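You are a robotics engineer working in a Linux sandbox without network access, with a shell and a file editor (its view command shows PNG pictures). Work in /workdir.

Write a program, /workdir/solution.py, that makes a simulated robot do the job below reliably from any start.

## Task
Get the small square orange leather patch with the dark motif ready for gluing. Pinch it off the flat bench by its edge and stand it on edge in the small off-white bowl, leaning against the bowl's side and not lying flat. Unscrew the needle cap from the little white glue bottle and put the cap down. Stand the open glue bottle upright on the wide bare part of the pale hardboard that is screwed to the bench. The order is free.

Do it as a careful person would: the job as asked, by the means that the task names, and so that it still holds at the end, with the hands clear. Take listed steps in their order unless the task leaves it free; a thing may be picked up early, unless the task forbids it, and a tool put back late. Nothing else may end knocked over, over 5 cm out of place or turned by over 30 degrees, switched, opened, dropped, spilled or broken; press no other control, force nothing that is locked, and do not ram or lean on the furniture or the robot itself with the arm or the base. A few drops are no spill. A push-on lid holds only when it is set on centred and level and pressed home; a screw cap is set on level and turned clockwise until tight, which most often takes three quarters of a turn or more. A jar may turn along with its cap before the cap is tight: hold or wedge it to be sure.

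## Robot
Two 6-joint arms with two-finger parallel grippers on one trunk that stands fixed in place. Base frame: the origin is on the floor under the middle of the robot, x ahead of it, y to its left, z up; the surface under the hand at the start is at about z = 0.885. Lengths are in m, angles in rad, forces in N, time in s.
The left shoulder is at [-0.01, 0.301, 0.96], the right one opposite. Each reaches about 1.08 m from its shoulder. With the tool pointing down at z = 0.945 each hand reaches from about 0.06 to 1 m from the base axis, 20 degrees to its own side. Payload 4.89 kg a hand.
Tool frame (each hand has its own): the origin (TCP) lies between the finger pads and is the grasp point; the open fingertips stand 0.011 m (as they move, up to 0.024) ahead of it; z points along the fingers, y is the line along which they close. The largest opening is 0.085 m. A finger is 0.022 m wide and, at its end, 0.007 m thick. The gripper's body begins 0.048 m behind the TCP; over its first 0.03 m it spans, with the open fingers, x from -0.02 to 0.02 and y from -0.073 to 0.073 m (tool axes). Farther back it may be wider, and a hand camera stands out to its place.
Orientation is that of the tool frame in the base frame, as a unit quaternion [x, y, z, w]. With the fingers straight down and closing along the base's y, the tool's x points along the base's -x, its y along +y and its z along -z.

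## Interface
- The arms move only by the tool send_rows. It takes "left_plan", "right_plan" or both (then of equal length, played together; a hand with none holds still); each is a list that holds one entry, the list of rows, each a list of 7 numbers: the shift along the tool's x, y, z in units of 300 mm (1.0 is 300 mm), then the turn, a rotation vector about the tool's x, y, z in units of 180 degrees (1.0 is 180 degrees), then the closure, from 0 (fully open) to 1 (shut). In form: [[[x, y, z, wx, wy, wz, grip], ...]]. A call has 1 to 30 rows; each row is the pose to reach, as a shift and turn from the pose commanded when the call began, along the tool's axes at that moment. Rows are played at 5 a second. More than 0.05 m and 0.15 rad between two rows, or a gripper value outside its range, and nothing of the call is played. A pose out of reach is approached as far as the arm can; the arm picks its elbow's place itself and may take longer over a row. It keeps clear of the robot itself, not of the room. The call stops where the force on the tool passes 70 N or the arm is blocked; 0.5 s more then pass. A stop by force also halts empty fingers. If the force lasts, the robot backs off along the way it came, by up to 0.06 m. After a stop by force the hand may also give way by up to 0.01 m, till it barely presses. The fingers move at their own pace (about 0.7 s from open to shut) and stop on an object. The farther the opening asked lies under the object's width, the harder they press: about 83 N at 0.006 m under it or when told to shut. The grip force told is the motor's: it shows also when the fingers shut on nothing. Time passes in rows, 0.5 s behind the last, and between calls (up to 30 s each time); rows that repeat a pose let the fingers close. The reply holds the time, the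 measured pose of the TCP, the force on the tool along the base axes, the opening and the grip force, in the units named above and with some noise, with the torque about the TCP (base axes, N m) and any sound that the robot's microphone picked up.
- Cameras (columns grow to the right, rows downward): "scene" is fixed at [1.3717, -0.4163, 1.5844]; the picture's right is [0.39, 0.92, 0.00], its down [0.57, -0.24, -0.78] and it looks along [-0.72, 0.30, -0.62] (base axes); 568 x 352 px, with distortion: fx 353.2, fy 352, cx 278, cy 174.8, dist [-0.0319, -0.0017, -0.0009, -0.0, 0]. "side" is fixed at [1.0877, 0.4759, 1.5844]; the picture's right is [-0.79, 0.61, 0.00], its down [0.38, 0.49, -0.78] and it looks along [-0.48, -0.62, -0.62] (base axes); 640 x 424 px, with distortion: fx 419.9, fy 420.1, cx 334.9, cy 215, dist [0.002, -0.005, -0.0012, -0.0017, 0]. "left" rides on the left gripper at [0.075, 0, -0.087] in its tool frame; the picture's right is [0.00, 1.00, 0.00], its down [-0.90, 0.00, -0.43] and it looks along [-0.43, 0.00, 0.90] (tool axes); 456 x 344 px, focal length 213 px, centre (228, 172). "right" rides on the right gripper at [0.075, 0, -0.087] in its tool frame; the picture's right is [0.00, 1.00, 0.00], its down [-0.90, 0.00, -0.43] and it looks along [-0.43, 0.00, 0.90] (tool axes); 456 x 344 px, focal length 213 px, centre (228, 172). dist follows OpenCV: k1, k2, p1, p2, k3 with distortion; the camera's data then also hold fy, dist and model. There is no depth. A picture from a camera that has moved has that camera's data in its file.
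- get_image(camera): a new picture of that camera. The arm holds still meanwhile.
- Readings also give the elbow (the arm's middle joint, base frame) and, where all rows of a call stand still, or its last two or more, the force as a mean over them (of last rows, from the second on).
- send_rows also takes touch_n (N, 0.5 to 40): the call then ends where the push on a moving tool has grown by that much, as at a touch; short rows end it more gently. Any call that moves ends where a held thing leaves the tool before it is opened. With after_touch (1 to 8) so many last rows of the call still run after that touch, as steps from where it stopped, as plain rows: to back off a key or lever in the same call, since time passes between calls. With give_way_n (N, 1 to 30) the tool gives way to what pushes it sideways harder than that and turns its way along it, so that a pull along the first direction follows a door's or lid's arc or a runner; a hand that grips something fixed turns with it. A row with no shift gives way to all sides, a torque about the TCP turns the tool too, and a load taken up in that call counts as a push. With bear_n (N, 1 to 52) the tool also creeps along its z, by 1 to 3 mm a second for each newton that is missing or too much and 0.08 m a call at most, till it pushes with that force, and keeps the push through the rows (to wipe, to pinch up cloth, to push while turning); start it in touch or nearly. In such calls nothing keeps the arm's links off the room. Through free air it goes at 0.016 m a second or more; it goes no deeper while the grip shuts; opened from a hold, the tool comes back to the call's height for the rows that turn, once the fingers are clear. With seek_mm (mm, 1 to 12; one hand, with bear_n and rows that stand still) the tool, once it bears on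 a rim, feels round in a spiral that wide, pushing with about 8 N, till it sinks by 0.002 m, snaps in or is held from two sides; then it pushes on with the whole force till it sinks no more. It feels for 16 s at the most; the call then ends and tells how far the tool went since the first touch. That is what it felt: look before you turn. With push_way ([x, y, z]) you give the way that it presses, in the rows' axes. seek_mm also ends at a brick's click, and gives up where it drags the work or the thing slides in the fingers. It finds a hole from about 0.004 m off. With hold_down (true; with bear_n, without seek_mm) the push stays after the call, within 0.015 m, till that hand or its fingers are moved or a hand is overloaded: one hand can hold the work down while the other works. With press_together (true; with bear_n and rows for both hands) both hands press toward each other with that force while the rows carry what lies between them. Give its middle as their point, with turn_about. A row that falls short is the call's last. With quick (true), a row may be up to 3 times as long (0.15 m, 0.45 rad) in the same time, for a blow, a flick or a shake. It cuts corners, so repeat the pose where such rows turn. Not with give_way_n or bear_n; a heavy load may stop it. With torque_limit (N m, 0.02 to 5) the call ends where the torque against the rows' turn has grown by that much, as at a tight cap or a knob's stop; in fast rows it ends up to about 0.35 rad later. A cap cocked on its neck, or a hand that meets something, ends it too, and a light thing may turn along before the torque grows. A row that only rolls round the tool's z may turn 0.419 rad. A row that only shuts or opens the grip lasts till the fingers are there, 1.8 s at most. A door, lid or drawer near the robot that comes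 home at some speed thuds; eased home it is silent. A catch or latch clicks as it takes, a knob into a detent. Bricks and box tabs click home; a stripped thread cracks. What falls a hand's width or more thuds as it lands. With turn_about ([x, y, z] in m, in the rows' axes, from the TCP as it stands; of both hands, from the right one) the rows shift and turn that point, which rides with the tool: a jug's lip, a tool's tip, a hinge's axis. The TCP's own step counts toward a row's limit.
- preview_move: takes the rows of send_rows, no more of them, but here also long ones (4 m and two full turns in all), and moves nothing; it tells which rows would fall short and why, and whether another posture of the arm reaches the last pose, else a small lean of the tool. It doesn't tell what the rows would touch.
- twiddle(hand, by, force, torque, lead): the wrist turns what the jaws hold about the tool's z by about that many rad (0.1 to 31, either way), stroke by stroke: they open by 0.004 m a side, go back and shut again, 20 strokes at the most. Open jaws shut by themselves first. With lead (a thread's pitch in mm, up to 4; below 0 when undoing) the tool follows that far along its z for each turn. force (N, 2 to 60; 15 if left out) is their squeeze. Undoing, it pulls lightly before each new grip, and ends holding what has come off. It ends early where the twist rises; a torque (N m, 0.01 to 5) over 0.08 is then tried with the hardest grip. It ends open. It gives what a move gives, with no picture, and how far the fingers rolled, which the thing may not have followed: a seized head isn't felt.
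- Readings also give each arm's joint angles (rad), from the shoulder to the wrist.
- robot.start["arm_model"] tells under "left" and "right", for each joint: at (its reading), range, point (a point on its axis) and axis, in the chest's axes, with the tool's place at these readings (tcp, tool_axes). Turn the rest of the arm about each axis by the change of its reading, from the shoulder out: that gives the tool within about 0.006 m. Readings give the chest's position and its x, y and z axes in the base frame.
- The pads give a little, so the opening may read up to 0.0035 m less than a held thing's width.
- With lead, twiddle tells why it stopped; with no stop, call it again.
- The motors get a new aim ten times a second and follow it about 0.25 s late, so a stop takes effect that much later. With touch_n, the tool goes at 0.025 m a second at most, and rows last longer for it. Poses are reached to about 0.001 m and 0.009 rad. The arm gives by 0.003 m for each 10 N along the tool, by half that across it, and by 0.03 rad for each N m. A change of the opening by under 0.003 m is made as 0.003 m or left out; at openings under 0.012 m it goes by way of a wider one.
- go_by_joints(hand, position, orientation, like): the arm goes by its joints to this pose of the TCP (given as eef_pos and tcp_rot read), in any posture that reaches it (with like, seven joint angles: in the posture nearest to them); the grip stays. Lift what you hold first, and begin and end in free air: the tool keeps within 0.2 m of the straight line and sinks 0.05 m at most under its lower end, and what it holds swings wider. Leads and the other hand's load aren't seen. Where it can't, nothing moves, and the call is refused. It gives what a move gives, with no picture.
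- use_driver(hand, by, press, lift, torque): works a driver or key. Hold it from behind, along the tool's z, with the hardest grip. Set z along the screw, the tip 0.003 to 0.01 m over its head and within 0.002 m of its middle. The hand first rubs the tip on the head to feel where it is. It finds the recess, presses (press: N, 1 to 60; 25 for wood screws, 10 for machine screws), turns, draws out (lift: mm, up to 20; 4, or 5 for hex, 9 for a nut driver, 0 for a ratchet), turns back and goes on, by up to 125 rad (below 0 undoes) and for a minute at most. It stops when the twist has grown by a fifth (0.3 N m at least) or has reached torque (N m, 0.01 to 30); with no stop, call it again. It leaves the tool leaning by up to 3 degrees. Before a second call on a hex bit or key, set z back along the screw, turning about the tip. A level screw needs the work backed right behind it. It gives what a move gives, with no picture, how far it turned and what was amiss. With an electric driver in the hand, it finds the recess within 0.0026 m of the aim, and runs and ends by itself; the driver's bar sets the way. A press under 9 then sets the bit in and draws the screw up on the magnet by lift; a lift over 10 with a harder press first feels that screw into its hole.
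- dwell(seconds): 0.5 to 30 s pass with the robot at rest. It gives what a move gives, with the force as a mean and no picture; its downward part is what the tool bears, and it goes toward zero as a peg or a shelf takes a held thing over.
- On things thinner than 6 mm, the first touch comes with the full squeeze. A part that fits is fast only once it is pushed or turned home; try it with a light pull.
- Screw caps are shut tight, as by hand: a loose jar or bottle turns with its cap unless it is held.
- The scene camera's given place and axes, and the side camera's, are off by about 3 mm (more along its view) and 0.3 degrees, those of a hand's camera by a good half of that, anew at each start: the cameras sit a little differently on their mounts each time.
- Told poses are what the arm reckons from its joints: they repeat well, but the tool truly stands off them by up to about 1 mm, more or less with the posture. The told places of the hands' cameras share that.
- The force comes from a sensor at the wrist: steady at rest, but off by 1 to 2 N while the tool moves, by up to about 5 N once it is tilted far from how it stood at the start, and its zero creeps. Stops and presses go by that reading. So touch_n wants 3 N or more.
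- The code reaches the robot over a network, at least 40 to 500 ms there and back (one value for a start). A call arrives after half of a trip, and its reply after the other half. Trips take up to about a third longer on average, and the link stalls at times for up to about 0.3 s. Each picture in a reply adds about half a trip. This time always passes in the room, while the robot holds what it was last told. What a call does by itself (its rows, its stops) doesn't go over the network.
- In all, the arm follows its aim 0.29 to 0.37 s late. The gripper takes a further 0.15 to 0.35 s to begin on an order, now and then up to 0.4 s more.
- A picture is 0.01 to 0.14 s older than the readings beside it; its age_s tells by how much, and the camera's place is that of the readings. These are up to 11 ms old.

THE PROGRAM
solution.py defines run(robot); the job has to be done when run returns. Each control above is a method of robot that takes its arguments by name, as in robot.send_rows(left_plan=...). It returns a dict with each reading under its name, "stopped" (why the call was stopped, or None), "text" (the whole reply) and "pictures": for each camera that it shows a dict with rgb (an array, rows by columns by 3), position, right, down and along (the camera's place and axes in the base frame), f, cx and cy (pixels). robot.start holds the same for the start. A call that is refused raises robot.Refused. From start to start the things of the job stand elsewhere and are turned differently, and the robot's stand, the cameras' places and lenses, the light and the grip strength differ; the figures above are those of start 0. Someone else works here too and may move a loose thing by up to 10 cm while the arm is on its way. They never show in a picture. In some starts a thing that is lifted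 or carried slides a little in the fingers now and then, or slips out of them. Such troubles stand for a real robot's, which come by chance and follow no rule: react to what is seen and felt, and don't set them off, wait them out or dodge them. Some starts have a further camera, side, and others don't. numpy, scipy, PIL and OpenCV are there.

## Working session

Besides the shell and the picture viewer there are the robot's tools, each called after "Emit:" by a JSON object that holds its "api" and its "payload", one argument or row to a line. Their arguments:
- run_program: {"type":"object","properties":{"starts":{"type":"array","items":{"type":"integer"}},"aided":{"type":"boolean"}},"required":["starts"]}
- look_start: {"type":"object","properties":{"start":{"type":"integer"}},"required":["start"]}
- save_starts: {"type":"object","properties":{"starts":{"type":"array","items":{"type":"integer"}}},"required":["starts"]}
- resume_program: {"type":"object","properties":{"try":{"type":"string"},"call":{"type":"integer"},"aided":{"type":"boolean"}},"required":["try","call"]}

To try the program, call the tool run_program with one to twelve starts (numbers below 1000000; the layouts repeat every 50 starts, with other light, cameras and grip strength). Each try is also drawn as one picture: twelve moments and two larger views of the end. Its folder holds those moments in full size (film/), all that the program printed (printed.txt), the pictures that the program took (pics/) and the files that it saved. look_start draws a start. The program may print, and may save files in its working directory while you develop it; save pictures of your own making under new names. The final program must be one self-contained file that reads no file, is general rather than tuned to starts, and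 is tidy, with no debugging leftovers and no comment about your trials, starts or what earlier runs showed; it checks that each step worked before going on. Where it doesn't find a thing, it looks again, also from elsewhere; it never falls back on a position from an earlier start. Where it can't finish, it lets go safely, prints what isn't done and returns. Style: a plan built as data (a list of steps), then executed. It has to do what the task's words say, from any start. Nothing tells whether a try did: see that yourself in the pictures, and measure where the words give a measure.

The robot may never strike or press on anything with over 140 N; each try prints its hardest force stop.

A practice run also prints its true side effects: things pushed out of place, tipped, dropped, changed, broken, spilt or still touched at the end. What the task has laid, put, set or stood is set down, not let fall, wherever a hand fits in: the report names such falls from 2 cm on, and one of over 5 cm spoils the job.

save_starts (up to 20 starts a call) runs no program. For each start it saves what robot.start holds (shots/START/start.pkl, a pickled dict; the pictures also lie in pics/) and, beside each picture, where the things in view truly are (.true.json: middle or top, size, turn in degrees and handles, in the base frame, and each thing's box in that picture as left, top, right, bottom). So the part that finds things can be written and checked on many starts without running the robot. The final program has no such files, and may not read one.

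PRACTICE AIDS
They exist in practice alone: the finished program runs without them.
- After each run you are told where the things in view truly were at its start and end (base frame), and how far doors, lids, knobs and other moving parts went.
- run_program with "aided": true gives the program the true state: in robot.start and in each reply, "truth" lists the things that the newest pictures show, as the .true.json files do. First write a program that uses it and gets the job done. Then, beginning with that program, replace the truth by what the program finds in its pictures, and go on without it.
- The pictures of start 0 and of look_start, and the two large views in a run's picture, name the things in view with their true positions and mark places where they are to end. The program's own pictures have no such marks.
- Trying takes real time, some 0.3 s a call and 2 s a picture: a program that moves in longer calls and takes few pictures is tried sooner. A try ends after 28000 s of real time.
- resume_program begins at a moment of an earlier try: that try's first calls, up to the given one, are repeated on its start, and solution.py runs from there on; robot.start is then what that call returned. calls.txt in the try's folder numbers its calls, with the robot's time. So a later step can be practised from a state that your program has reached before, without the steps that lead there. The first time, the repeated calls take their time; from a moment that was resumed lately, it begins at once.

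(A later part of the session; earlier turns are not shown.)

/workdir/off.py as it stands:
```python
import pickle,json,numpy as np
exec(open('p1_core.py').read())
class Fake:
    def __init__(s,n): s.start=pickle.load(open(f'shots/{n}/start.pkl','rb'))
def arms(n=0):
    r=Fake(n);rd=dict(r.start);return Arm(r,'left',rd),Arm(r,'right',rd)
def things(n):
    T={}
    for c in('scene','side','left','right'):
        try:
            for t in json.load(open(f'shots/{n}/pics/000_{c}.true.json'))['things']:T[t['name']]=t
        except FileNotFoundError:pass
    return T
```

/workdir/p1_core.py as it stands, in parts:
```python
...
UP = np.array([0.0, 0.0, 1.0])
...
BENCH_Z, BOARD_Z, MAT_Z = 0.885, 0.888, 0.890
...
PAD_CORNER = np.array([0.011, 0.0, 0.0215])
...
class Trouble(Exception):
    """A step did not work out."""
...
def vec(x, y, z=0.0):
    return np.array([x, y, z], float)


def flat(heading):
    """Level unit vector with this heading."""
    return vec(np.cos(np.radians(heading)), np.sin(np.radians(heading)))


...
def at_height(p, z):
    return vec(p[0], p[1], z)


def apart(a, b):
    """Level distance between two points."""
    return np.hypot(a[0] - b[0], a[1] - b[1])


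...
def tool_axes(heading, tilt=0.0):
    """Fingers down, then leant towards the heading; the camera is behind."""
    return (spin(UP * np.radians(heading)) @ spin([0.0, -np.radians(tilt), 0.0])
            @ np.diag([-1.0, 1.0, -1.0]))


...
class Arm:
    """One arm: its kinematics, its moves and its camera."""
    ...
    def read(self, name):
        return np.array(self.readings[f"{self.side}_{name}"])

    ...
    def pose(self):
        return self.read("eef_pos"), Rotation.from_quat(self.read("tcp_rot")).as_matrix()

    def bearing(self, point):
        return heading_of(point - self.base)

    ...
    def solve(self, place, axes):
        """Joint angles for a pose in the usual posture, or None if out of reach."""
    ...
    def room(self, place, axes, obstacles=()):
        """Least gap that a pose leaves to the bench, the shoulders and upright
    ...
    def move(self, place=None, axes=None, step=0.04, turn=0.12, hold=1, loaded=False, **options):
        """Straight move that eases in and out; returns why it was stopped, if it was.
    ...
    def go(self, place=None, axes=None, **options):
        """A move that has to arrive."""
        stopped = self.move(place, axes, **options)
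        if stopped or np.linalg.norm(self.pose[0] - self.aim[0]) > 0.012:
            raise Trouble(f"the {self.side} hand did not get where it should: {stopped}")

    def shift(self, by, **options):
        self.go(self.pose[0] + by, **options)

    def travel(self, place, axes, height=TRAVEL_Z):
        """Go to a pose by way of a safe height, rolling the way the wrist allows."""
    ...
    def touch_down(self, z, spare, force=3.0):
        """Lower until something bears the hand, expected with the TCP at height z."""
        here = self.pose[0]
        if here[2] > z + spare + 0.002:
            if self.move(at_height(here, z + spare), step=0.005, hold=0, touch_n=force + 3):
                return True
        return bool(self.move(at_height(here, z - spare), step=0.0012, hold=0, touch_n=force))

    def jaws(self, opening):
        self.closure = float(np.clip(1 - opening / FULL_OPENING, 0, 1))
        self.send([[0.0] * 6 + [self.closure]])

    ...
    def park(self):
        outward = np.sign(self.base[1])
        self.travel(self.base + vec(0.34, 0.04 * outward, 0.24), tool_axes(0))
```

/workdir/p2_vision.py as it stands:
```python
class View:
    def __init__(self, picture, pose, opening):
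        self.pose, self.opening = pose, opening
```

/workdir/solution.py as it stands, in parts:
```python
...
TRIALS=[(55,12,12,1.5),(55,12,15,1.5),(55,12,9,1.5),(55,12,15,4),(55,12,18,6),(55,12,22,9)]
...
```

Emit:
{"api": "run_program", "payload": {
  "starts": [9,5,14],
  "aided": true
}}

```text
start 9: the program ran to its end; ended at 74 s after 38 calls; force stops 0; side effects: none; picture: runs/022_start9/film.png
truly, at the start (base frame, m): square leather patch middle [0.326, 0.018, 0.886], turned -162.0 degrees; dye dish middle [0.492, -0.055, 0.903], turned 171.0 degrees; glue bottle middle [0.938, 0.191, 0.923], turned -90.0 degrees; bare hardboard top [0.71, -0.325, 0.888], turned -90.0 degrees; lever punch ram middle [0.71, -0.575, 1.066], slid to -0.0 (shut 0.0, open 0.036); rosette tooling stamp middle [0.675, -0.456, 0.893], turned -90.0 degrees; lever punch lever middle [0.738, -0.629, 1.221], turned to -0.0 degrees (shut 0.0, open 90.0); camouflage wallet blank middle [0.728, -0.054, 0.892], turned -104.0 degrees; sandpaper piece middle [0.855, -0.412, 0.888], its own corners [[0.827, -0.404, 0.888], [0.849, -0.443, 0.888], [0.883, -0.418, 0.888], [0.861, -0.382, 0.888]], 100% lying open; rounded leather panel middle [0.696, 0.292, 0.896], turned -85.0 degrees; rounded leather panel middle [0.68, 0.313, 0.891], turned -89.0 degrees; rounded leather panel middle [0.686, 0.306, 0.893], turned -86.0 degrees; sandpaper strip middle [0.925, -0.296, 0.894], its own corners [[0.883, -0.289, 0.888], [0.862, -0.307, 0.888], [0.982, -0.329, 0.888], [0.958, -0.282, 0.888]], 77% lying open; rounded leather panel middle [0.697, 0.297, 0.894], turned -83.0 degrees; leather pocket strip middle [0.703, 0.134, 0.89], turned -86.0 degrees; leather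 pocket strip middle [0.706, 0.125, 0.892], turned -90.0 degrees
truly, at the end (base frame, m): square leather patch middle [0.306, 0.07, 0.886], turned 14.0 degrees; dye dish middle [0.496, -0.051, 0.903], turned 171.0 degrees; glue bottle middle [0.938, 0.191, 0.923], turned -90.0 degrees; bare hardboard top [0.71, -0.325, 0.888], turned -90.0 degrees; rotary tool middle [0.676, 0.447, 0.9], turned -6.0 degrees; rounded leather panel middle [0.68, 0.313, 0.891], turned -89.0 degrees; leather pocket strip middle [0.703, 0.134, 0.89], turned -86.0 degrees; leather pocket strip middle [0.706, 0.125, 0.892], turned -90.0 degrees; leather pocket strip middle [0.715, 0.113, 0.894], turned -98.0 degrees; rounded leather panel middle [0.686, 0.306, 0.893], turned -86.0 degrees; leather pocket strip middle [0.717, 0.112, 0.895], turned -98.0 degrees
truly, parts that move: lever punch ram slides from 0 (shut) to 36 (open) mm: -0 at the start, -0 to -0 on the way, -0 at the end; lever punch lever turns from 0 (shut) to 90 (open) degrees: -0 at the start, -0 to -0 on the way, -0 at the end
55 12 12 1.5| r 41.6 18N up:[ 0 -1  0] t3 over:[ 0 -1 -1] t84 floor -0.2 in t82 a22 => t79 a23 bowl 6
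55 12 12 1.5| r 41.6 18N up:[ 0 -1  0] t3 over:[ 0 -1 -1] t84 floor -0.2 in t82 a22 TROUBLE  should: stopped in row 12 (right hand): the held thing
stuck 180

start 5: the program ran to its end; ended at 135 s after 86 calls; force stops 0; side effects: none; picture: runs/022_start5/film.png
truly, at the start (base frame, m): square leather patch middle [0.345, -0.091, 0.886], turned 29.0 degrees; dye dish middle [0.456, -0.138, 0.903], turned -60.0 degrees; glue bottle middle [0.938, 0.141, 0.923], turned -90.0 degrees; bare hardboard top [0.71, -0.375, 0.888], turned -90.0 degrees; rounded leather panel middle [0.696, 0.242, 0.896], turned -85.0 degrees; rounded leather panel middle [0.686, 0.256, 0.893], turned -86.0 degrees; rounded leather panel middle [0.68, 0.263, 0.891], turned -89.0 degrees; rounded leather panel middle [0.697, 0.247, 0.894], turned -83.0 degrees; leather pocket strip middle [0.703, 0.084, 0.89], turned -86.0 degrees; leather pocket strip middle [0.706, 0.075, 0.892], turned -90.0 degrees; leather pocket strip middle [0.715, 0.063, 0.894], turned -98.0 degrees; leather pocket strip middle [0.717, 0.062, 0.895], turned -98.0 degrees; rotary tool switch middle [0.641, 0.401, 0.918], slid to 0.0 (shut 0.0, open 0.007); rotary tool middle [0.676, 0.397, 0.9], turned -6.0 degrees; camouflage wallet blank middle [0.728, -0.104, 0.892], turned -104.0 degrees; grid mat middle [0.779, 0.05, 0.889], turned -90.0 degrees
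truly, at the end (base frame, m): square leather patch middle [0.461, -0.133, 0.898], turned 9.0 degrees; dye dish middle [0.46, -0.134, 0.903], turned -60.0 degrees; glue bottle middle [0.938, 0.141, 0.923], turned -90.0 degrees; bare hardboard top [0.71, -0.375, 0.888], turned -90.0 degrees; camouflage wallet blank middle [0.728, -0.104, 0.892], turned -104.0 degrees; leather pocket strip middle [0.715, 0.063, 0.894], turned -98.0 degrees; leather pocket strip middle [0.717, 0.062, 0.895], turned -98.0 degrees; leather pocket strip middle [0.706, 0.075, 0.892], turned -90.0 degrees; leather pocket strip middle [0.703, 0.084, 0.89], turned -86.0 degrees; rotary tool switch middle [0.641, 0.401, 0.918], slid to 0.0 (shut 0.0, open 0.007); grid mat middle [0.779, 0.05, 0.889], turned -90.0 degrees; rotary tool middle [0.676, 0.397, 0.9], turned -6.0 degrees; rosette tooling stamp middle [0.675, -0.506, 0.893], turned -90.0 degrees
truly, parts that move: rotary tool switch slides from 0 (shut) to 7 (open) mm: 0 at the start, 0 to 0 on the way, 0 at the end; sanding drum turns from 0 (shut) to 360 (open) degrees: 0 at the start, 0 to 0 on the way, 0 at the end
55 12 12 1.5| r 42.0 26N TROUBLE  should: stopped in row 7 (right hand): the held thing 
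55 12 15 1.5| r 42.0 25N TROUBLE  should: stopped in row 8 (right hand): the held thing 
55 12 9 1.5| r 42.0 20N up:[0 1 0] t0 over:[ 0  1 -1] t81 floor -1.5 in t81 a23 => t76 a24 bowl 4
55 12 15 4| r 42.0 21N up:[0 0 0] t0 over:[-3  0 -3] t81 floor 0.4 in t81 a25 => t16 a1 bowl 1

start 14: the program ran to its end; ended at 184 s after 109 calls; force stops 0; side effects: none; picture: runs/022_start14/film.png
truly, at the start (base frame, m): square leather patch middle [0.284, 0.02, 0.886], turned -178.0 degrees; dye dish middle [0.277, -0.161, 0.903], turned 32.0 degrees; glue bottle middle [0.888, 0.141, 0.923], turned -90.0 degrees; bare hardboard top [0.66, -0.375, 0.888], turned -90.0 degrees; rounded leather panel middle [0.646, 0.242, 0.896], turned -85.0 degrees; rounded leather panel middle [0.636, 0.256, 0.893], turned -86.0 degrees; rounded leather panel middle [0.63, 0.263, 0.891], turned -89.0 degrees; rounded leather panel middle [0.647, 0.247, 0.894], turned -83.0 degrees; rotary tool switch middle [0.591, 0.401, 0.918], slid to 0.0 (shut 0.0, open 0.007); rotary tool middle [0.626, 0.397, 0.9], turned -6.0 degrees; leather pocket strip middle [0.653, 0.084, 0.89], turned -86.0 degrees; leather pocket strip middle [0.656, 0.075, 0.892], turned -90.0 degrees; leather pocket strip middle [0.667, 0.062, 0.895], turned -98.0 degrees; leather pocket strip middle [0.665, 0.063, 0.894], turned -98.0 degrees; camouflage wallet blank middle [0.678, -0.104, 0.892], turned -104.0 degrees; sanding drum middle [0.726, 0.385, 0.9], turned to 0.0 degrees (shut 0.0, open 360.0)
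truly, at the end (base frame, m): square leather patch middle [0.287, -0.161, 0.899], turned 140.0 degrees; dye dish middle [0.287, -0.162, 0.903], turned 33.0 degrees; glue bottle middle [0.888, 0.141, 0.923], turned -90.0 degrees; bare hardboard top [0.66, -0.375, 0.888], turned -90.0 degrees; rotary tool switch middle [0.591, 0.401, 0.918], slid to 0.0 (shut 0.0, open 0.007); rotary tool middle [0.626, 0.397, 0.9], turned -6.0 degrees; camouflage wallet blank middle [0.678, -0.104, 0.892], turned -104.0 degrees; rounded leather panel middle [0.63, 0.263, 0.891], turned -89.0 degrees; rounded leather panel middle [0.636, 0.256, 0.893], turned -86.0 degrees; rounded leather panel middle [0.647, 0.247, 0.894], turned -83.0 degrees; rounded leather panel middle [0.646, 0.242, 0.896], turned -85.0 degrees; sanding drum middle [0.726, 0.385, 0.9], turned to 0.0 degrees (shut 0.0, open 360.0)
truly, parts that move: rotary tool switch slides from 0 (shut) to 7 (open) mm: 0 at the start, 0 to 0 on the way, 0 at the end; sanding drum turns from 0 (shut) to 360 (open) degrees: 0 at the start, 0 to 0 on the way, 0 at the end
55 12 12 1.5| r 41.6 20N TROUBLE  should: stopped in row 8 (right hand): the held thing 
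55 12 15 1.5| r 41.6 19N up:[0 1 0] t0 over:[ 2  0 -2] t81 floor 0.4 in t81 a23 => t74 a24 bowl 7
55 12 9 1.5| r 41.6 15N up:[ 0 -1  0] t0 over:[0 0 0] t81 floor -1.2 in t80 a22 => t79 a23 bowl 3
55 12 15 4| r 41.6 13N up:[0 0 1] t0 over:[0 0 0] t75 floor -0.7 in t74 a23 => t25 a-0 bowl 0
```

```bash
cd /workdir
cat > e10.py <<'E'
def run(robot):
    rd=dict(robot.start);L=Arm(robot,'left',rd);R=Arm(robot,'right',rd);T={};N='square leather patch'
    def tr(a):
        for t in robot.get_image(camera=a.side)['truth']:T[t['name']]=t
        return T[N]
    for t in rd['truth']:T[t['name']]=t
    C=lambda n:np.array(T[n]['centre'])
    R.travel(vec(.37,-.2,1.28),tool_axes(0));tr(R);L.park();P0=C(N);cur=R;out=[]
    for w in TRIALS:
      o=f'{w}:';ph='pick'
      try:
        tr(cur);P=at_height(C(N),BENCH_Z);D=C('dye dish');best=[];y=T[N]['yaw']+(42 if T[N]['tilt']<90 else -42)
        if 8<T[N]['tilt']<172 or apart(P,D)<.05:out.append('stuck');break
        for a in (R,L):
            for hd in (y,y+180):
                A=tool_axes(hd+180,-55);c=P-flat(hd)*.012-A@(PAD_CORNER*[-1,1,1])
                s=min(a.room(c,A,[(D,.038,.92)]),a.room(c+UP*.1,A),a.room(c+UP*.08,tool_axes(hd+180,20)),.02)
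                if s>0:best.append((s+(.004 if a is cur else 0)-.002*abs(a.solve(c,A)[6]),hd,a,c,A))
        if not best:out.append('no grasp');break
        _,hd,a,c,A=max(best,key=lambda b:b[0])
        if a is not cur:cur.park();cur=a
        a.jaws(.05);a.travel(c+UP*.008,A,.91 if apart(c,a.pose[0])<.02 else .99);tr(a)
        if apart(P,C(N))>.003:out.append('moved');continue
        a.touch_down(c[2],.005,4);a.move(a.pose[0]-UP*.001);a.jaws(w/1e3);p=a.pose[0]
        o+=f"{a.read('gripper_force'):.0f}N";mid=A.T@(P+UP*.001-p);t0=rd['t'];t00=T[N]['tilt']
        ph='lift';a.go(p+UP*.06,step=.01)
        ph='turn';a.go(p+UP*.08,tool_axes(hd+180,20))
        ph='wait';robot.dwell(seconds=3)
        ph='back';a.go(p+UP*.06,A)
        ph='down';a.go(p+UP*.01,step=.01);t=tr(a)
        o+=f" {1e3*np.linalg.norm(A.T@(C(N)-a.pose[0])-mid):.0f}mm {abs(t['tilt']-t00)}d"+('' if t['centre'][2]>.889 else ' GONE')
        a.move(p+UP*.002,step=.003);a.jaws(.05);a.shift(UP*.01)
      except Trouble as e:
        o+=f" LOST {ph} {rd['t']-t0:.1f}s z{1e3*(cur.pose[0][2]-p[2]):.0f}";cur.jaws(.05);cur.move(at_height(cur.pose[0],1.))
      out.append(o)
    print(' | '.join(out))
E
(cat p1_core.py p2_vision.py; echo "TRIALS=[40.5,39,37,40.5,39,37,40.5,39,37,40.5,39,37]"; cat e10.py) > solution.py
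```

```text
(no output)
```

Emit:
{"api": "run_program", "payload": {
  "starts": [5,14,1,2],
  "aided": true
}}

```text
start 5: the program ran to its end; ended at 363 s after 202 calls; force stops 0; side effects: none; picture: runs/023_start5/film.png
truly, at the start (base frame, m): square leather patch middle [0.345, -0.091, 0.886], turned 29.0 degrees; dye dish middle [0.456, -0.138, 0.903], turned -60.0 degrees; glue bottle middle [0.938, 0.141, 0.923], turned -90.0 degrees; bare hardboard top [0.71, -0.375, 0.888], turned -90.0 degrees; rounded leather panel middle [0.696, 0.242, 0.896], turned -85.0 degrees; rounded leather panel middle [0.686, 0.256, 0.893], turned -86.0 degrees; rounded leather panel middle [0.68, 0.263, 0.891], turned -89.0 degrees; rounded leather panel middle [0.697, 0.247, 0.894], turned -83.0 degrees; leather pocket strip middle [0.703, 0.084, 0.89], turned -86.0 degrees; leather pocket strip middle [0.706, 0.075, 0.892], turned -90.0 degrees; leather pocket strip middle [0.715, 0.063, 0.894], turned -98.0 degrees; leather pocket strip middle [0.717, 0.062, 0.895], turned -98.0 degrees; rotary tool switch middle [0.641, 0.401, 0.918], slid to 0.0 (shut 0.0, open 0.007); rotary tool middle [0.676, 0.397, 0.9], turned -6.0 degrees; camouflage wallet blank middle [0.728, -0.104, 0.892], turned -104.0 degrees; grid mat middle [0.779, 0.05, 0.889], turned -90.0 degrees
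truly, at the end (base frame, m): square leather patch middle [0.355, -0.071, 0.886], turned 25.0 degrees; dye dish middle [0.456, -0.138, 0.903], turned -60.0 degrees; glue bottle middle [0.938, 0.141, 0.923], turned -90.0 degrees; bare hardboard top [0.71, -0.375, 0.888], turned -90.0 degrees; leather pocket strip middle [0.703, 0.084, 0.89], turned -86.0 degrees; leather pocket strip middle [0.706, 0.075, 0.892], turned -90.0 degrees; leather pocket strip middle [0.715, 0.063, 0.894], turned -98.0 degrees; camouflage wallet blank middle [0.728, -0.104, 0.892], turned -104.0 degrees; leather pocket strip middle [0.717, 0.062, 0.895], turned -98.0 degrees; rotary tool switch middle [0.641, 0.401, 0.918], slid to 0.0 (shut 0.0, open 0.007); rotary tool middle [0.676, 0.397, 0.9], turned -6.0 degrees; grid mat middle [0.779, 0.05, 0.889], turned -90.0 degrees; rounded leather panel middle [0.696, 0.242, 0.896], turned -85.0 degrees; rounded leather panel middle [0.686, 0.256, 0.893], turned -86.0 degrees; rounded leather panel middle [0.68, 0.263, 0.891], turned -89.0 degrees; rounded leather panel middle [0.697, 0.247, 0.894], turned -83.0 degrees
truly, parts that move: rotary tool switch slides from 0 (shut) to 7 (open) mm: 0 at the start, 0 to 0 on the way, 0 at the end; sanding drum turns from 0 (shut) to 360 (open) degrees: 0 at the start, 0 to 0 on the way, 0 at the end
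40.5:8N 1mm 0d | 39:25N 2mm 5d | 37:45N LOST lift 2.7s z59 | 40.5:5N 0mm 1d | 39:26N 1mm 5d | 37:46N 0mm 1d | 40.5:8N 1mm 0d | 39:20N 1mm 3d | 37:45N 4mm 5d | 40.5:9N 1mm 0d | 39:25N 3mm 3d | 37:42N 1mm 0d

start 14: the program ran to its end; ended at 364 s after 204 calls; force stops 0; side effects: none; picture: runs/023_start14/film.png
truly, at the start (base frame, m): square leather patch middle [0.284, 0.02, 0.886], turned -178.0 degrees; dye dish middle [0.277, -0.161, 0.903], turned 32.0 degrees; glue bottle middle [0.888, 0.141, 0.923], turned -90.0 degrees; bare hardboard top [0.66, -0.375, 0.888], turned -90.0 degrees; rounded leather panel middle [0.646, 0.242, 0.896], turned -85.0 degrees; rounded leather panel middle [0.636, 0.256, 0.893], turned -86.0 degrees; rounded leather panel middle [0.63, 0.263, 0.891], turned -89.0 degrees; rounded leather panel middle [0.647, 0.247, 0.894], turned -83.0 degrees; rotary tool switch middle [0.591, 0.401, 0.918], slid to 0.0 (shut 0.0, open 0.007); rotary tool middle [0.626, 0.397, 0.9], turned -6.0 degrees; leather pocket strip middle [0.653, 0.084, 0.89], turned -86.0 degrees; leather pocket strip middle [0.656, 0.075, 0.892], turned -90.0 degrees; leather pocket strip middle [0.667, 0.062, 0.895], turned -98.0 degrees; leather pocket strip middle [0.665, 0.063, 0.894], turned -98.0 degrees; camouflage wallet blank middle [0.678, -0.104, 0.892], turned -104.0 degrees; sanding drum middle [0.726, 0.385, 0.9], turned to 0.0 degrees (shut 0.0, open 360.0)
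truly, at the end (base frame, m): square leather patch middle [0.34, 0.065, 0.886], turned 180.0 degrees; dye dish middle [0.277, -0.161, 0.903], turned 32.0 degrees; glue bottle middle [0.888, 0.141, 0.923], turned -90.0 degrees; bare hardboard top [0.66, -0.375, 0.888], turned -90.0 degrees; leather pocket strip middle [0.653, 0.084, 0.89], turned -86.0 degrees; leather pocket strip middle [0.656, 0.075, 0.892], turned -90.0 degrees; leather pocket strip middle [0.665, 0.063, 0.894], turned -98.0 degrees; leather pocket strip middle [0.667, 0.062, 0.895], turned -98.0 degrees; rounded leather panel middle [0.63, 0.263, 0.891], turned -89.0 degrees; rounded leather panel middle [0.646, 0.242, 0.896], turned -85.0 degrees; rounded leather panel middle [0.636, 0.256, 0.893], turned -86.0 degrees; rounded leather panel middle [0.647, 0.247, 0.894], turned -83.0 degrees; rotary tool switch middle [0.591, 0.401, 0.918], slid to 0.0 (shut 0.0, open 0.007); camouflage wallet blank middle [0.678, -0.104, 0.892], turned -104.0 degrees; grid mat middle [0.729, 0.05, 0.889], turned -90.0 degrees; rotary tool middle [0.626, 0.397, 0.9], turned -6.0 degrees
truly, parts that move: rotary tool switch slides from 0 (shut) to 7 (open) mm: 0 at the start, 0 to 0 on the way, 0 at the end; sanding drum turns from 0 (shut) to 360 (open) degrees: 0 at the start, 0 to 0 on the way, 0 at the end
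40.5:8N 1mm 0d | 39:13N 2mm 4d | 37:28N 1mm 0d | 40.5:6N 1mm 0d | 39:13N 1mm 0d | 37:27N LOST turn 6.2s z80 | 40.5:5N 1mm 1d | 39:14N 0mm 1d | 37:28N 1mm 0d | 40.5:3N 0mm 0d | 39:12N 1mm 0d | 37:27N 0mm 1d

start 1: the program ran to its end; ended at 372 s after 208 calls; force stops 0; side effects: none; picture: runs/023_start1/film.png
truly, at the start (base frame, m): square leather patch middle [0.368, -0.161, 0.886], turned -35.0 degrees; dye dish middle [0.513, -0.044, 0.903], turned 91.0 degrees; glue bottle middle [0.988, 0.191, 0.923], turned -90.0 degrees; bare hardboard top [0.76, -0.325, 0.888], turned -90.0 degrees; leather pocket strip middle [0.753, 0.134, 0.89], turned -86.0 degrees; leather pocket strip middle [0.756, 0.125, 0.892], turned -90.0 degrees; leather pocket strip middle [0.765, 0.113, 0.894], turned -98.0 degrees; leather pocket strip middle [0.767, 0.112, 0.895], turned -98.0 degrees; lever punch ram middle [0.76, -0.575, 1.066], slid to -0.0 (shut 0.0, open 0.036); rounded leather panel middle [0.746, 0.292, 0.896], turned -85.0 degrees; rounded leather panel middle [0.736, 0.306, 0.893], turned -86.0 degrees; rounded leather panel middle [0.73, 0.313, 0.891], turned -89.0 degrees
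truly, at the end (base frame, m): square leather patch middle [0.366, -0.155, 0.886], turned -31.0 degrees; dye dish middle [0.513, -0.044, 0.903], turned 91.0 degrees; glue bottle middle [0.988, 0.191, 0.923], turned -90.0 degrees; bare hardboard top [0.76, -0.325, 0.888], turned -90.0 degrees; camouflage wallet blank middle [0.778, -0.054, 0.892], turned -104.0 degrees
truly, parts that move: lever punch ram slides from 0 (shut) to 36 (open) mm: -0 at the start, -0 to -0 on the way, -0 at the end
40.5:9N 0mm 0d | 39:14N 1mm 0d | 37:30N 2mm 0d | 40.5:6N 1mm 1d | 39:12N 1mm 0d | 37:32N 0mm 1d | 40.5:6N 0mm 1d | 39:12N 0mm 1d | 37:29N 0mm 0d | 40.5:5N 0mm 0d | 39:19N 1mm 0d | 37:28N 1mm 0d

start 2: the program ran to its end; ended at 444 s after 208 calls; force stops 0; side effects: none; picture: runs/023_start2/film.png
truly, at the start (base frame, m): square leather patch middle [0.307, 0.011, 0.886], turned 118.0 degrees; dye dish middle [0.452, -0.217, 0.903], turned -86.0 degrees; glue bottle middle [0.938, 0.141, 0.923], turned -90.0 degrees; bare hardboard top [0.71, -0.375, 0.888], turned -90.0 degrees; camouflage wallet blank middle [0.728, -0.104, 0.892], turned -104.0 degrees; rounded leather panel middle [0.696, 0.242, 0.896], turned -85.0 degrees; rounded leather panel middle [0.68, 0.263, 0.891], turned -89.0 degrees; rounded leather panel middle [0.686, 0.256, 0.893], turned -86.0 degrees; rounded leather panel middle [0.697, 0.247, 0.894], turned -83.0 degrees; leather pocket strip middle [0.703, 0.084, 0.89], turned -86.0 degrees; leather pocket strip middle [0.706, 0.075, 0.892], turned -90.0 degrees; leather pocket strip middle [0.715, 0.063, 0.894], turned -98.0 degrees; leather pocket strip middle [0.717, 0.062, 0.895], turned -98.0 degrees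; rosette tooling stamp middle [0.675, -0.506, 0.893], turned -90.0 degrees
truly, at the end (base frame, m): square leather patch middle [0.305, 0.004, 0.886], turned 113.0 degrees; dye dish middle [0.452, -0.217, 0.903], turned -86.0 degrees; glue bottle middle [0.938, 0.141, 0.923], turned -90.0 degrees; bare hardboard top [0.71, -0.375, 0.888], turned -90.0 degrees; leather pocket strip middle [0.703, 0.084, 0.89], turned -86.0 degrees; leather pocket strip middle [0.706, 0.075, 0.892], turned -90.0 degrees; leather pocket strip middle [0.715, 0.063, 0.894], turned -98.0 degrees; leather pocket strip middle [0.717, 0.062, 0.895], turned -98.0 degrees; camouflage wallet blank middle [0.728, -0.104, 0.892], turned -104.0 degrees; rotary tool middle [0.676, 0.397, 0.9], turned -6.0 degrees; rounded leather panel middle [0.696, 0.242, 0.896], turned -85.0 degrees; rounded leather panel middle [0.68, 0.263, 0.891], turned -89.0 degrees; rounded leather panel middle [0.686, 0.256, 0.893], turned -86.0 degrees
40.5:11N 2mm 0d | 39:15N 1mm 0d | 37:27N 1mm 0d | 40.5:5N 1mm 0d | 39:12N 1mm 0d | 37:30N 1mm 1d | 40.5:6N 0mm 1d | 39:19N 1mm 0d | 37:26N 0mm 1d | 40.5:12N 1mm 0d | 39:18N 1mm 0d | 37:30N 1mm 0d
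```

```bash
cd /workdir
cat > e11.py <<'E'
def run(robot):
    rd=dict(robot.start);L=Arm(robot,'left',rd);R=Arm(robot,'right',rd);T={};N='square leather patch';S={'cur':R}
    def tr(a):
        for t in robot.get_image(camera=a.side)['truth']:T[t['name']]=t
        return T[N]
    for t in rd['truth']:T[t['name']]=t
    C=lambda n:np.array(T[n]['centre'])
    R.travel(vec(.37,-.2,1.28),tool_axes(0));tr(R);L.park();P0=C(N);D0=C('dye dish');out=[]
    def use(a):
        if a is not S['cur']:S['cur'].park();S['cur']=a
    def frame(u,lean):
        l=np.radians(lean);f=-UP*np.cos(l)+u*np.sin(l);n=u*np.cos(l)+UP*np.sin(l);return np.c_[f,np.cross(n,f),n]
    def pour():
        D=C('dye dish');best=[];g=at_height(D,.917)
        for a in(R,L):
            for hd in range(0,360,15):
                land=D+flat(hd)*.09
                if not .31<land[0]<.46 or land[1]<-.55:continue
                s=min(a.room(g+UP*z,tool_axes(hd,t)) for z,t in((0,45),(.08,45),(.02,0),(.02,-40),(.02,-72)))
                if s>0:best.append((min(s,.03)-.003*abs(a.solve(g,tool_axes(hd,45))[6]),hd,a))
        if not best:raise Trouble(' '*35+'no pour')
        _,hd,a=max(best,key=lambda b:b[0]);use(a);a.jaws(.085);A=tool_axes(hd,45);g=g+A[:,2]*.002
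        a.travel(g-A[:,2]*.07,A,1.02);a.go(g,step=.005,touch_n=6);f0=robot.dwell(seconds=1)[a.side+'_contact_force'][2];a.jaws(.071);w=a.read('gripper_width'),a.read('gripper_force')
        a.go(g+UP*.02,step=.006);f1=robot.dwell(seconds=1)[a.side+'_contact_force'][2]
        a.go(g+UP*.02,tool_axes(hd,-72),turn=.1);robot.dwell(seconds=1);tr(a);tl=T['dye dish']['tilt']
        a.go(g+UP*.04,step=.01);a.go(g+UP*.04,A,turn=.1);tr(a);tl2=T['dye dish']['tilt'];a.touch_down(g[2],.006);a.jaws(.085);a.shift(-A[:,2]*.07,step=.01);t=tr(a)
        return f"pour {w[0]*1e3:.0f} {w[1]:.0f}N {f0-f1:.1f}N tilt {tl},{tl2} d{1e3*apart(D,C('dye dish')):.0f} patch {1e3*(C(N)-D)@flat(hd):.0f} t{t['tilt']}"
    for v,lean,gap,dz in TRIALS:
      o=f'{v}:'
      try:
        tr(S['cur'])
        if apart(C(N),C('dye dish'))<.035:out.append(pour())
        P=at_height(C(N),BENCH_Z);D=C('dye dish');best=[];y=T[N]['yaw']+(42 if T[N]['tilt']<90 else -42)
        if 8<T[N]['tilt']<172 or apart(P,D)<.05:out.append('stuck');break
        for a in (R,L):
            if max(a.room(at_height(D,.95),tool_axes(a.bearing(D)+x,20)) for x in(0,90,-90,140,-140))<.01:continue
            for hd in (y,y+180):
                A=tool_axes(hd+180,-55);c=P-flat(hd)*.012-A@(PAD_CORNER*[-1,1,1])
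                s=min(a.room(c,A,[(D,.038,.92)]),a.room(c+UP*.1,A),.02)
                if s>0:best.append((s+(.004 if a is S['cur'] else 0)-.002*abs(a.solve(c,A)[6]),hd,a,c,A))
        if not best:out.append('no grasp');break
        _,hd,a,c,A=max(best,key=lambda b:b[0]);use(a)
        a.jaws(.05);a.travel(c+UP*.008,A,.99);tr(a)
        if apart(P,C(N))>.003:out.append('moved');continue
        a.touch_down(c[2],.005,4);a.move(a.pose[0]-UP*.001);a.jaws(.0405)
        F=A.T@frame(flat(hd),90);mid=A.T@(P+UP*.001-a.pose[0]);opts=[]
        for h in range(0,360,20):
            A=frame(flat(h),lean)@F.T;q=a.solve(at_height(D,.95),A)
            if q is not None and a.room(at_height(D,.95),A)>.01 and a.room(at_height(D,1.),A)>.01:opts.append((abs(q[6]-a.read('joint angles')[6])+np.random.rand()*1.5,h))
        h=min(opts)[1];u=flat(h);W=frame(u,lean);A=W@F.T
        pose=lambda along,z:at_height(D,z)-u*along-W[:,0]*.0243-A@mid
        a.travel(pose(.013,.935),A,.99);t=tr(a)
        dev=F.T@(a.pose[1].T@(C(N)-a.pose[0])-mid)
        if np.linalg.norm(dev)>.01:out.append(o+'lost');continue
        if abs(t['tilt']-(90-lean))>2 and abs(t['tilt']-(90+lean))>2:o+=f"slid t{t['tilt']} "
        D=C('dye dish');z=pose(0,.8905)[2];a.go(at_height(pose(.013,0),z+.002),step=.008)
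        a.go(at_height(pose(.022,0),z+.002),step=.002);a.go(at_height(pose(.022-gap/1e3,0),z+.002),step=.002)
        if dz<5:
            a.move(a.pose[0]-UP*.005,step=.0006,hold=0,touch_n=2.5);o+=f"f{1e3*(a.pose[0][2]-z):.1f} "
            if dz:a.shift(UP*dz/1e3)
        else:a.go(at_height(pose(.022-gap/1e3,0),z+.0005))
        t=tr(a);o+=f"{t['tilt']}"
        a.jaws(.047);t=tr(a);o+=f">{t['tilt']}";a.shift(-A[:,2]*.04,step=.006);robot.dwell(seconds=5);t=tr(a);out.append(o+f">{t['tilt']}")
        if apart(D0,C('dye dish'))>.045:break
        tl=min(t['tilt'],180-t['tilt'])
        if tl<45:continue
        W=frame(u,90-tl);A2=np.c_[W[:,2],-W[:,1],W[:,0]];A2[:,1]=np.cross(A2[:,2],A2[:,0]);a.jaws(.052)
        p=C(N)-W[:,0]*(.0243-.011+.0215);a.go(p-W[:,0]*.03,A2);a.go(p,step=.006);a.jaws(.040);a.shift(UP*.05,step=.01)
        h2=a.bearing(P0)+180+40*np.random.randn();W2=frame(flat(h2),40);A3=W2@W.T@A2
        p=at_height(P0,BENCH_Z+.002)+flat(h2)*.024-W2[:,0]*(.0486-.011+.0215)
        a.travel(p,A3,1.0);a.jaws(.05);a.shift(UP*.08)
      except Trouble as e:
        out.append(o+' TROUBLE '+str(e)[35:90]);a=S['cur'];a.jaws(.085);a.move(a.pose[0]+UP*.08)
    print(' | '.join(out))
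E
(cat p1_core.py p2_vision.py; echo "TRIALS=[('A',11,1,0),('B',11,1,.7),('C',11,1,9),('D',14,1,.7),('E',8,1,.7)]*3"; cat e11.py) > solution.py
```

```text
(no output)
```

Emit:
{"api": "run_program", "payload": {
  "starts": [5,9,14,10],
  "aided": true
}}

```text
start 5: the program ran to its end; ended at 210 s after 115 calls; force stops 0; side effects: none; picture: runs/024_start5/film.png
truly, at the start (base frame, m): square leather patch middle [0.345, -0.091, 0.886], turned 29.0 degrees; dye dish middle [0.456, -0.138, 0.903], turned -60.0 degrees; glue bottle middle [0.938, 0.141, 0.923], turned -90.0 degrees; bare hardboard top [0.71, -0.375, 0.888], turned -90.0 degrees; rounded leather panel middle [0.696, 0.242, 0.896], turned -85.0 degrees; rounded leather panel middle [0.686, 0.256, 0.893], turned -86.0 degrees; rounded leather panel middle [0.68, 0.263, 0.891], turned -89.0 degrees; rounded leather panel middle [0.697, 0.247, 0.894], turned -83.0 degrees; leather pocket strip middle [0.703, 0.084, 0.89], turned -86.0 degrees; leather pocket strip middle [0.706, 0.075, 0.892], turned -90.0 degrees; leather pocket strip middle [0.715, 0.063, 0.894], turned -98.0 degrees; leather pocket strip middle [0.717, 0.062, 0.895], turned -98.0 degrees; rotary tool switch middle [0.641, 0.401, 0.918], slid to 0.0 (shut 0.0, open 0.007); rotary tool middle [0.676, 0.397, 0.9], turned -6.0 degrees; camouflage wallet blank middle [0.728, -0.104, 0.892], turned -104.0 degrees; grid mat middle [0.779, 0.05, 0.889], turned -90.0 degrees
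truly, at the end (base frame, m): square leather patch middle [0.456, -0.11, 0.886], turned 68.0 degrees; dye dish middle [0.464, -0.136, 0.905], turned -57.0 degrees; glue bottle middle [0.938, 0.141, 0.923], turned -90.0 degrees; bare hardboard top [0.71, -0.375, 0.888], turned -90.0 degrees; camouflage wallet blank middle [0.728, -0.104, 0.892], turned -104.0 degrees; leather pocket strip middle [0.715, 0.063, 0.894], turned -98.0 degrees; leather pocket strip middle [0.717, 0.062, 0.895], turned -98.0 degrees; leather pocket strip middle [0.706, 0.075, 0.892], turned -90.0 degrees; leather pocket strip middle [0.703, 0.084, 0.89], turned -86.0 degrees; rotary tool switch middle [0.641, 0.401, 0.918], slid to 0.0 (shut 0.0, open 0.007); grid mat middle [0.779, 0.05, 0.889], turned -90.0 degrees; rosette tooling stamp middle [0.675, -0.506, 0.893], turned -90.0 degrees; rotary tool middle [0.676, 0.397, 0.9], turned -6.0 degrees
truly, parts that move: rotary tool switch slides from 0 (shut) to 7 (open) mm: 0 at the start, 0 to 0 on the way, 0 at the end; sanding drum turns from 0 (shut) to 360 (open) degrees: 0 at the start, 0 to 0 on the way, 0 at the end
A:f-0.5 78>77>77 | B:f-1.0 79>78>78 | C:79>15>15 | pour 76 38N 0.7N tilt 117,3 d1 patch 26 t0 | stuck

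start 9: the program ran to its end; ended at 370 s after 182 calls; force stops 0; side effects: none; picture: runs/024_start9/film.png
truly, at the start (base frame, m): square leather patch middle [0.326, 0.018, 0.886], turned -162.0 degrees; dye dish middle [0.492, -0.055, 0.903], turned 171.0 degrees; glue bottle middle [0.938, 0.191, 0.923], turned -90.0 degrees; bare hardboard top [0.71, -0.325, 0.888], turned -90.0 degrees; lever punch ram middle [0.71, -0.575, 1.066], slid to -0.0 (shut 0.0, open 0.036); rosette tooling stamp middle [0.675, -0.456, 0.893], turned -90.0 degrees; lever punch lever middle [0.738, -0.629, 1.221], turned to -0.0 degrees (shut 0.0, open 90.0); camouflage wallet blank middle [0.728, -0.054, 0.892], turned -104.0 degrees; sandpaper piece middle [0.855, -0.412, 0.888], its own corners [[0.827, -0.404, 0.888], [0.849, -0.443, 0.888], [0.883, -0.418, 0.888], [0.861, -0.382, 0.888]], 100% lying open; rounded leather panel middle [0.696, 0.292, 0.896], turned -85.0 degrees; rounded leather panel middle [0.68, 0.313, 0.891], turned -89.0 degrees; rounded leather panel middle [0.686, 0.306, 0.893], turned -86.0 degrees; sandpaper strip middle [0.925, -0.296, 0.894], its own corners [[0.883, -0.289, 0.888], [0.862, -0.307, 0.888], [0.982, -0.329, 0.888], [0.958, -0.282, 0.888]], 77% lying open; rounded leather panel middle [0.697, 0.297, 0.894], turned -83.0 degrees; leather pocket strip middle [0.703, 0.134, 0.89], turned -86.0 degrees; leather pocket strip middle [0.706, 0.125, 0.892], turned -90.0 degrees
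truly, at the end (base frame, m): square leather patch middle [0.493, -0.09, 0.886], turned -38.0 degrees; dye dish middle [0.487, -0.064, 0.904], turned 165.0 degrees; glue bottle middle [0.938, 0.191, 0.923], turned -90.0 degrees; bare hardboard top [0.71, -0.325, 0.888], turned -90.0 degrees; camouflage wallet blank middle [0.728, -0.054, 0.892], turned -104.0 degrees; leather pocket strip middle [0.717, 0.112, 0.895], turned -98.0 degrees; leather pocket strip middle [0.706, 0.125, 0.892], turned -90.0 degrees; leather pocket strip middle [0.703, 0.134, 0.89], turned -86.0 degrees; grid mat middle [0.779, 0.1, 0.889], turned -90.0 degrees; lever punch ram middle [0.71, -0.575, 1.066], slid to -0.0 (shut 0.0, open 0.036); rounded leather panel middle [0.696, 0.292, 0.896], turned -85.0 degrees; rounded leather panel middle [0.697, 0.297, 0.894], turned -83.0 degrees; rounded leather panel middle [0.686, 0.306, 0.893], turned -86.0 degrees; rounded leather panel middle [0.68, 0.313, 0.891], turned -89.0 degrees; lever punch lever middle [0.738, -0.629, 1.221], turned to -0.0 degrees (shut 0.0, open 90.0); rosette tooling stamp middle [0.675, -0.456, 0.893], turned -90.0 degrees
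truly, parts that move: lever punch ram slides from 0 (shut) to 36 (open) mm: -0 at the start, -0 to -0 on the way, -0 at the end; lever punch lever turns from 0 (shut) to 90 (open) degrees: -0 at the start, -0 to -0 on the way, -0 at the end
A:f-0.5 78>76>76 | B:f-0.5 78>76>76 | C:79>78>78 | D:f-0.6 76>77>77 | E:f-1.5 82>25>25 | pour 75 21N 1.5N tilt 85,32 d16 patch 35 t0 | stuck

start 14: the program ran to its end; ended at 535 s after 293 calls; force stops 0; side effects: none; picture: runs/024_start14/film.png
truly, at the start (base frame, m): square leather patch middle [0.284, 0.02, 0.886], turned -178.0 degrees; dye dish middle [0.277, -0.161, 0.903], turned 32.0 degrees; glue bottle middle [0.888, 0.141, 0.923], turned -90.0 degrees; bare hardboard top [0.66, -0.375, 0.888], turned -90.0 degrees; rounded leather panel middle [0.646, 0.242, 0.896], turned -85.0 degrees; rounded leather panel middle [0.636, 0.256, 0.893], turned -86.0 degrees; rounded leather panel middle [0.63, 0.263, 0.891], turned -89.0 degrees; rounded leather panel middle [0.647, 0.247, 0.894], turned -83.0 degrees; rotary tool switch middle [0.591, 0.401, 0.918], slid to 0.0 (shut 0.0, open 0.007); rotary tool middle [0.626, 0.397, 0.9], turned -6.0 degrees; leather pocket strip middle [0.653, 0.084, 0.89], turned -86.0 degrees; leather pocket strip middle [0.656, 0.075, 0.892], turned -90.0 degrees; leather pocket strip middle [0.667, 0.062, 0.895], turned -98.0 degrees; leather pocket strip middle [0.665, 0.063, 0.894], turned -98.0 degrees; camouflage wallet blank middle [0.678, -0.104, 0.892], turned -104.0 degrees; sanding drum middle [0.726, 0.385, 0.9], turned to 0.0 degrees (shut 0.0, open 360.0)
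truly, at the end (base frame, m): square leather patch middle [0.314, -0.193, 0.886], turned -118.0 degrees; dye dish middle [0.285, -0.165, 0.904], turned 31.0 degrees; glue bottle middle [0.888, 0.141, 0.923], turned -90.0 degrees; bare hardboard top [0.66, -0.375, 0.888], turned -90.0 degrees; lever punch ram middle [0.66, -0.625, 1.066], slid to -0.0 (shut 0.0, open 0.036); lever punch lever middle [0.688, -0.679, 1.221], turned to -0.0 degrees (shut 0.0, open 90.0); rosette tooling stamp middle [0.625, -0.506, 0.893], turned -90.0 degrees; camouflage wallet blank middle [0.678, -0.104, 0.892], turned -104.0 degrees
truly, parts that move: rotary tool switch slides from 0 (shut) to 7 (open) mm: 0 at the start, 0 to 0 on the way, 0 at the end; sanding drum turns from 0 (shut) to 360 (open) degrees: 0 at the start, 0 to 0 on the way, 0 at the end; lever punch ram slides from 0 (shut) to 36 (open) mm: -0 at the start, -0 to -0 on the way, -0 at the end; lever punch lever turns from 0 (shut) to 90 (open) degrees: -0 at the start, -0 to -0 on the way, -0 at the end
A:f-0.3 78>72>72 | B:f-0.0 78>74>74 | C:79>75>75 | D:f-1.3 73>75>75 | E:f-1.6 79>78>78 | E:f-1.6 79>78 TROUBLE  should: stopped in row 14 (right hand): the held thing | A:f1.2 102>107>107 | B: TROUBLE  should: stopped in row 1 (right hand): the held thing  | C:102>106>106 | C:102>106 TROUBLE  should: stopped in row 16 (right hand): the held thing | D:f-0.8 104>158>158 | pour 76 24N 2.0N tilt 117,0 d1 patch 39 t0 | stuck

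start 10: the program ran to its end; ended at 840 s after 458 calls; force stops 0; side effects: none; picture: runs/024_start10/film.png
truly, at the start (base frame, m): square leather patch middle [0.443, -0.194, 0.886], turned 176.0 degrees; dye dish middle [0.457, -0.451, 0.903], turned -62.0 degrees; glue bottle middle [0.988, 0.141, 0.923], turned -90.0 degrees; bare hardboard top [0.76, -0.375, 0.888], turned -90.0 degrees; lever punch ram middle [0.76, -0.625, 1.066], slid to -0.0 (shut 0.0, open 0.036); rosette tooling stamp middle [0.725, -0.506, 0.893], turned -90.0 degrees; camouflage wallet blank middle [0.778, -0.104, 0.892], turned -104.0 degrees; lever punch lever middle [0.788, -0.679, 1.221], turned to -0.0 degrees (shut 0.0, open 90.0); leather pocket strip middle [0.753, 0.084, 0.89], turned -86.0 degrees; leather pocket strip middle [0.756, 0.075, 0.892], turned -90.0 degrees; leather pocket strip middle [0.765, 0.063, 0.894], turned -98.0 degrees; rounded leather panel middle [0.746, 0.242, 0.896], turned -85.0 degrees; leather pocket strip middle [0.767, 0.062, 0.895], turned -98.0 degrees
truly, at the end (base frame, m): square leather patch middle [0.452, -0.492, 0.886], turned 107.0 degrees; dye dish middle [0.472, -0.454, 0.904], turned -59.0 degrees; glue bottle middle [0.988, 0.141, 0.923], turned -90.0 degrees; bare hardboard top [0.76, -0.375, 0.888], turned -90.0 degrees; rosette tooling stamp middle [0.725, -0.506, 0.893], turned -90.0 degrees; lever punch ram middle [0.76, -0.625, 1.066], slid to -0.0 (shut 0.0, open 0.036); luggage tag blank middle [0.705, -0.765, 0.887], turned -80.0 degrees; camouflage wallet blank middle [0.778, -0.104, 0.892], turned -104.0 degrees; sandpaper piece middle [0.905, -0.462, 0.888], its own corners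 [[0.877, -0.454, 0.888], [0.899, -0.493, 0.888], [0.933, -0.468, 0.888], [0.911, -0.432, 0.888]], 100% lying open
truly, parts that move: lever punch ram slides from 0 (shut) to 36 (open) mm: -0 at the start, -0 to -0 on the way, -0 at the end; lever punch lever turns from 0 (shut) to 90 (open) degrees: -0 at the start, -0 to -0 on the way, -0 at the end; gauge lift key slides from 0 (shut) to 16 (open) mm: -0 at the start, -0 to -0 on the way, -0 at the end; gauge foot slides from 0 (shut) to 16 (open) mm: -0 at the start, -0 to -0 on the way, -0 at the end
A: TROUBLE  should: stopped in row 7 (right hand): the held thing  | B:f-0.4 76>74>74 | C:79>78>78 | D:f0.4 76>73>73 | E:f-0.1 81>79>79 | A:f-1.1 79>78>78 | B:f-0.9 79>78>78 | C:79>77>77 | D:f-1.0 76>74>74 | E:f0.0 79>76>73 | A:f-1.1 78>76>76 | B:f-0.7 78>77>77 | C:78>77>77 | D:f-0.7 75>16>16 | pour 76 40N 1.1N tilt 116,2 d1 patch 41 t0 | stuck
```

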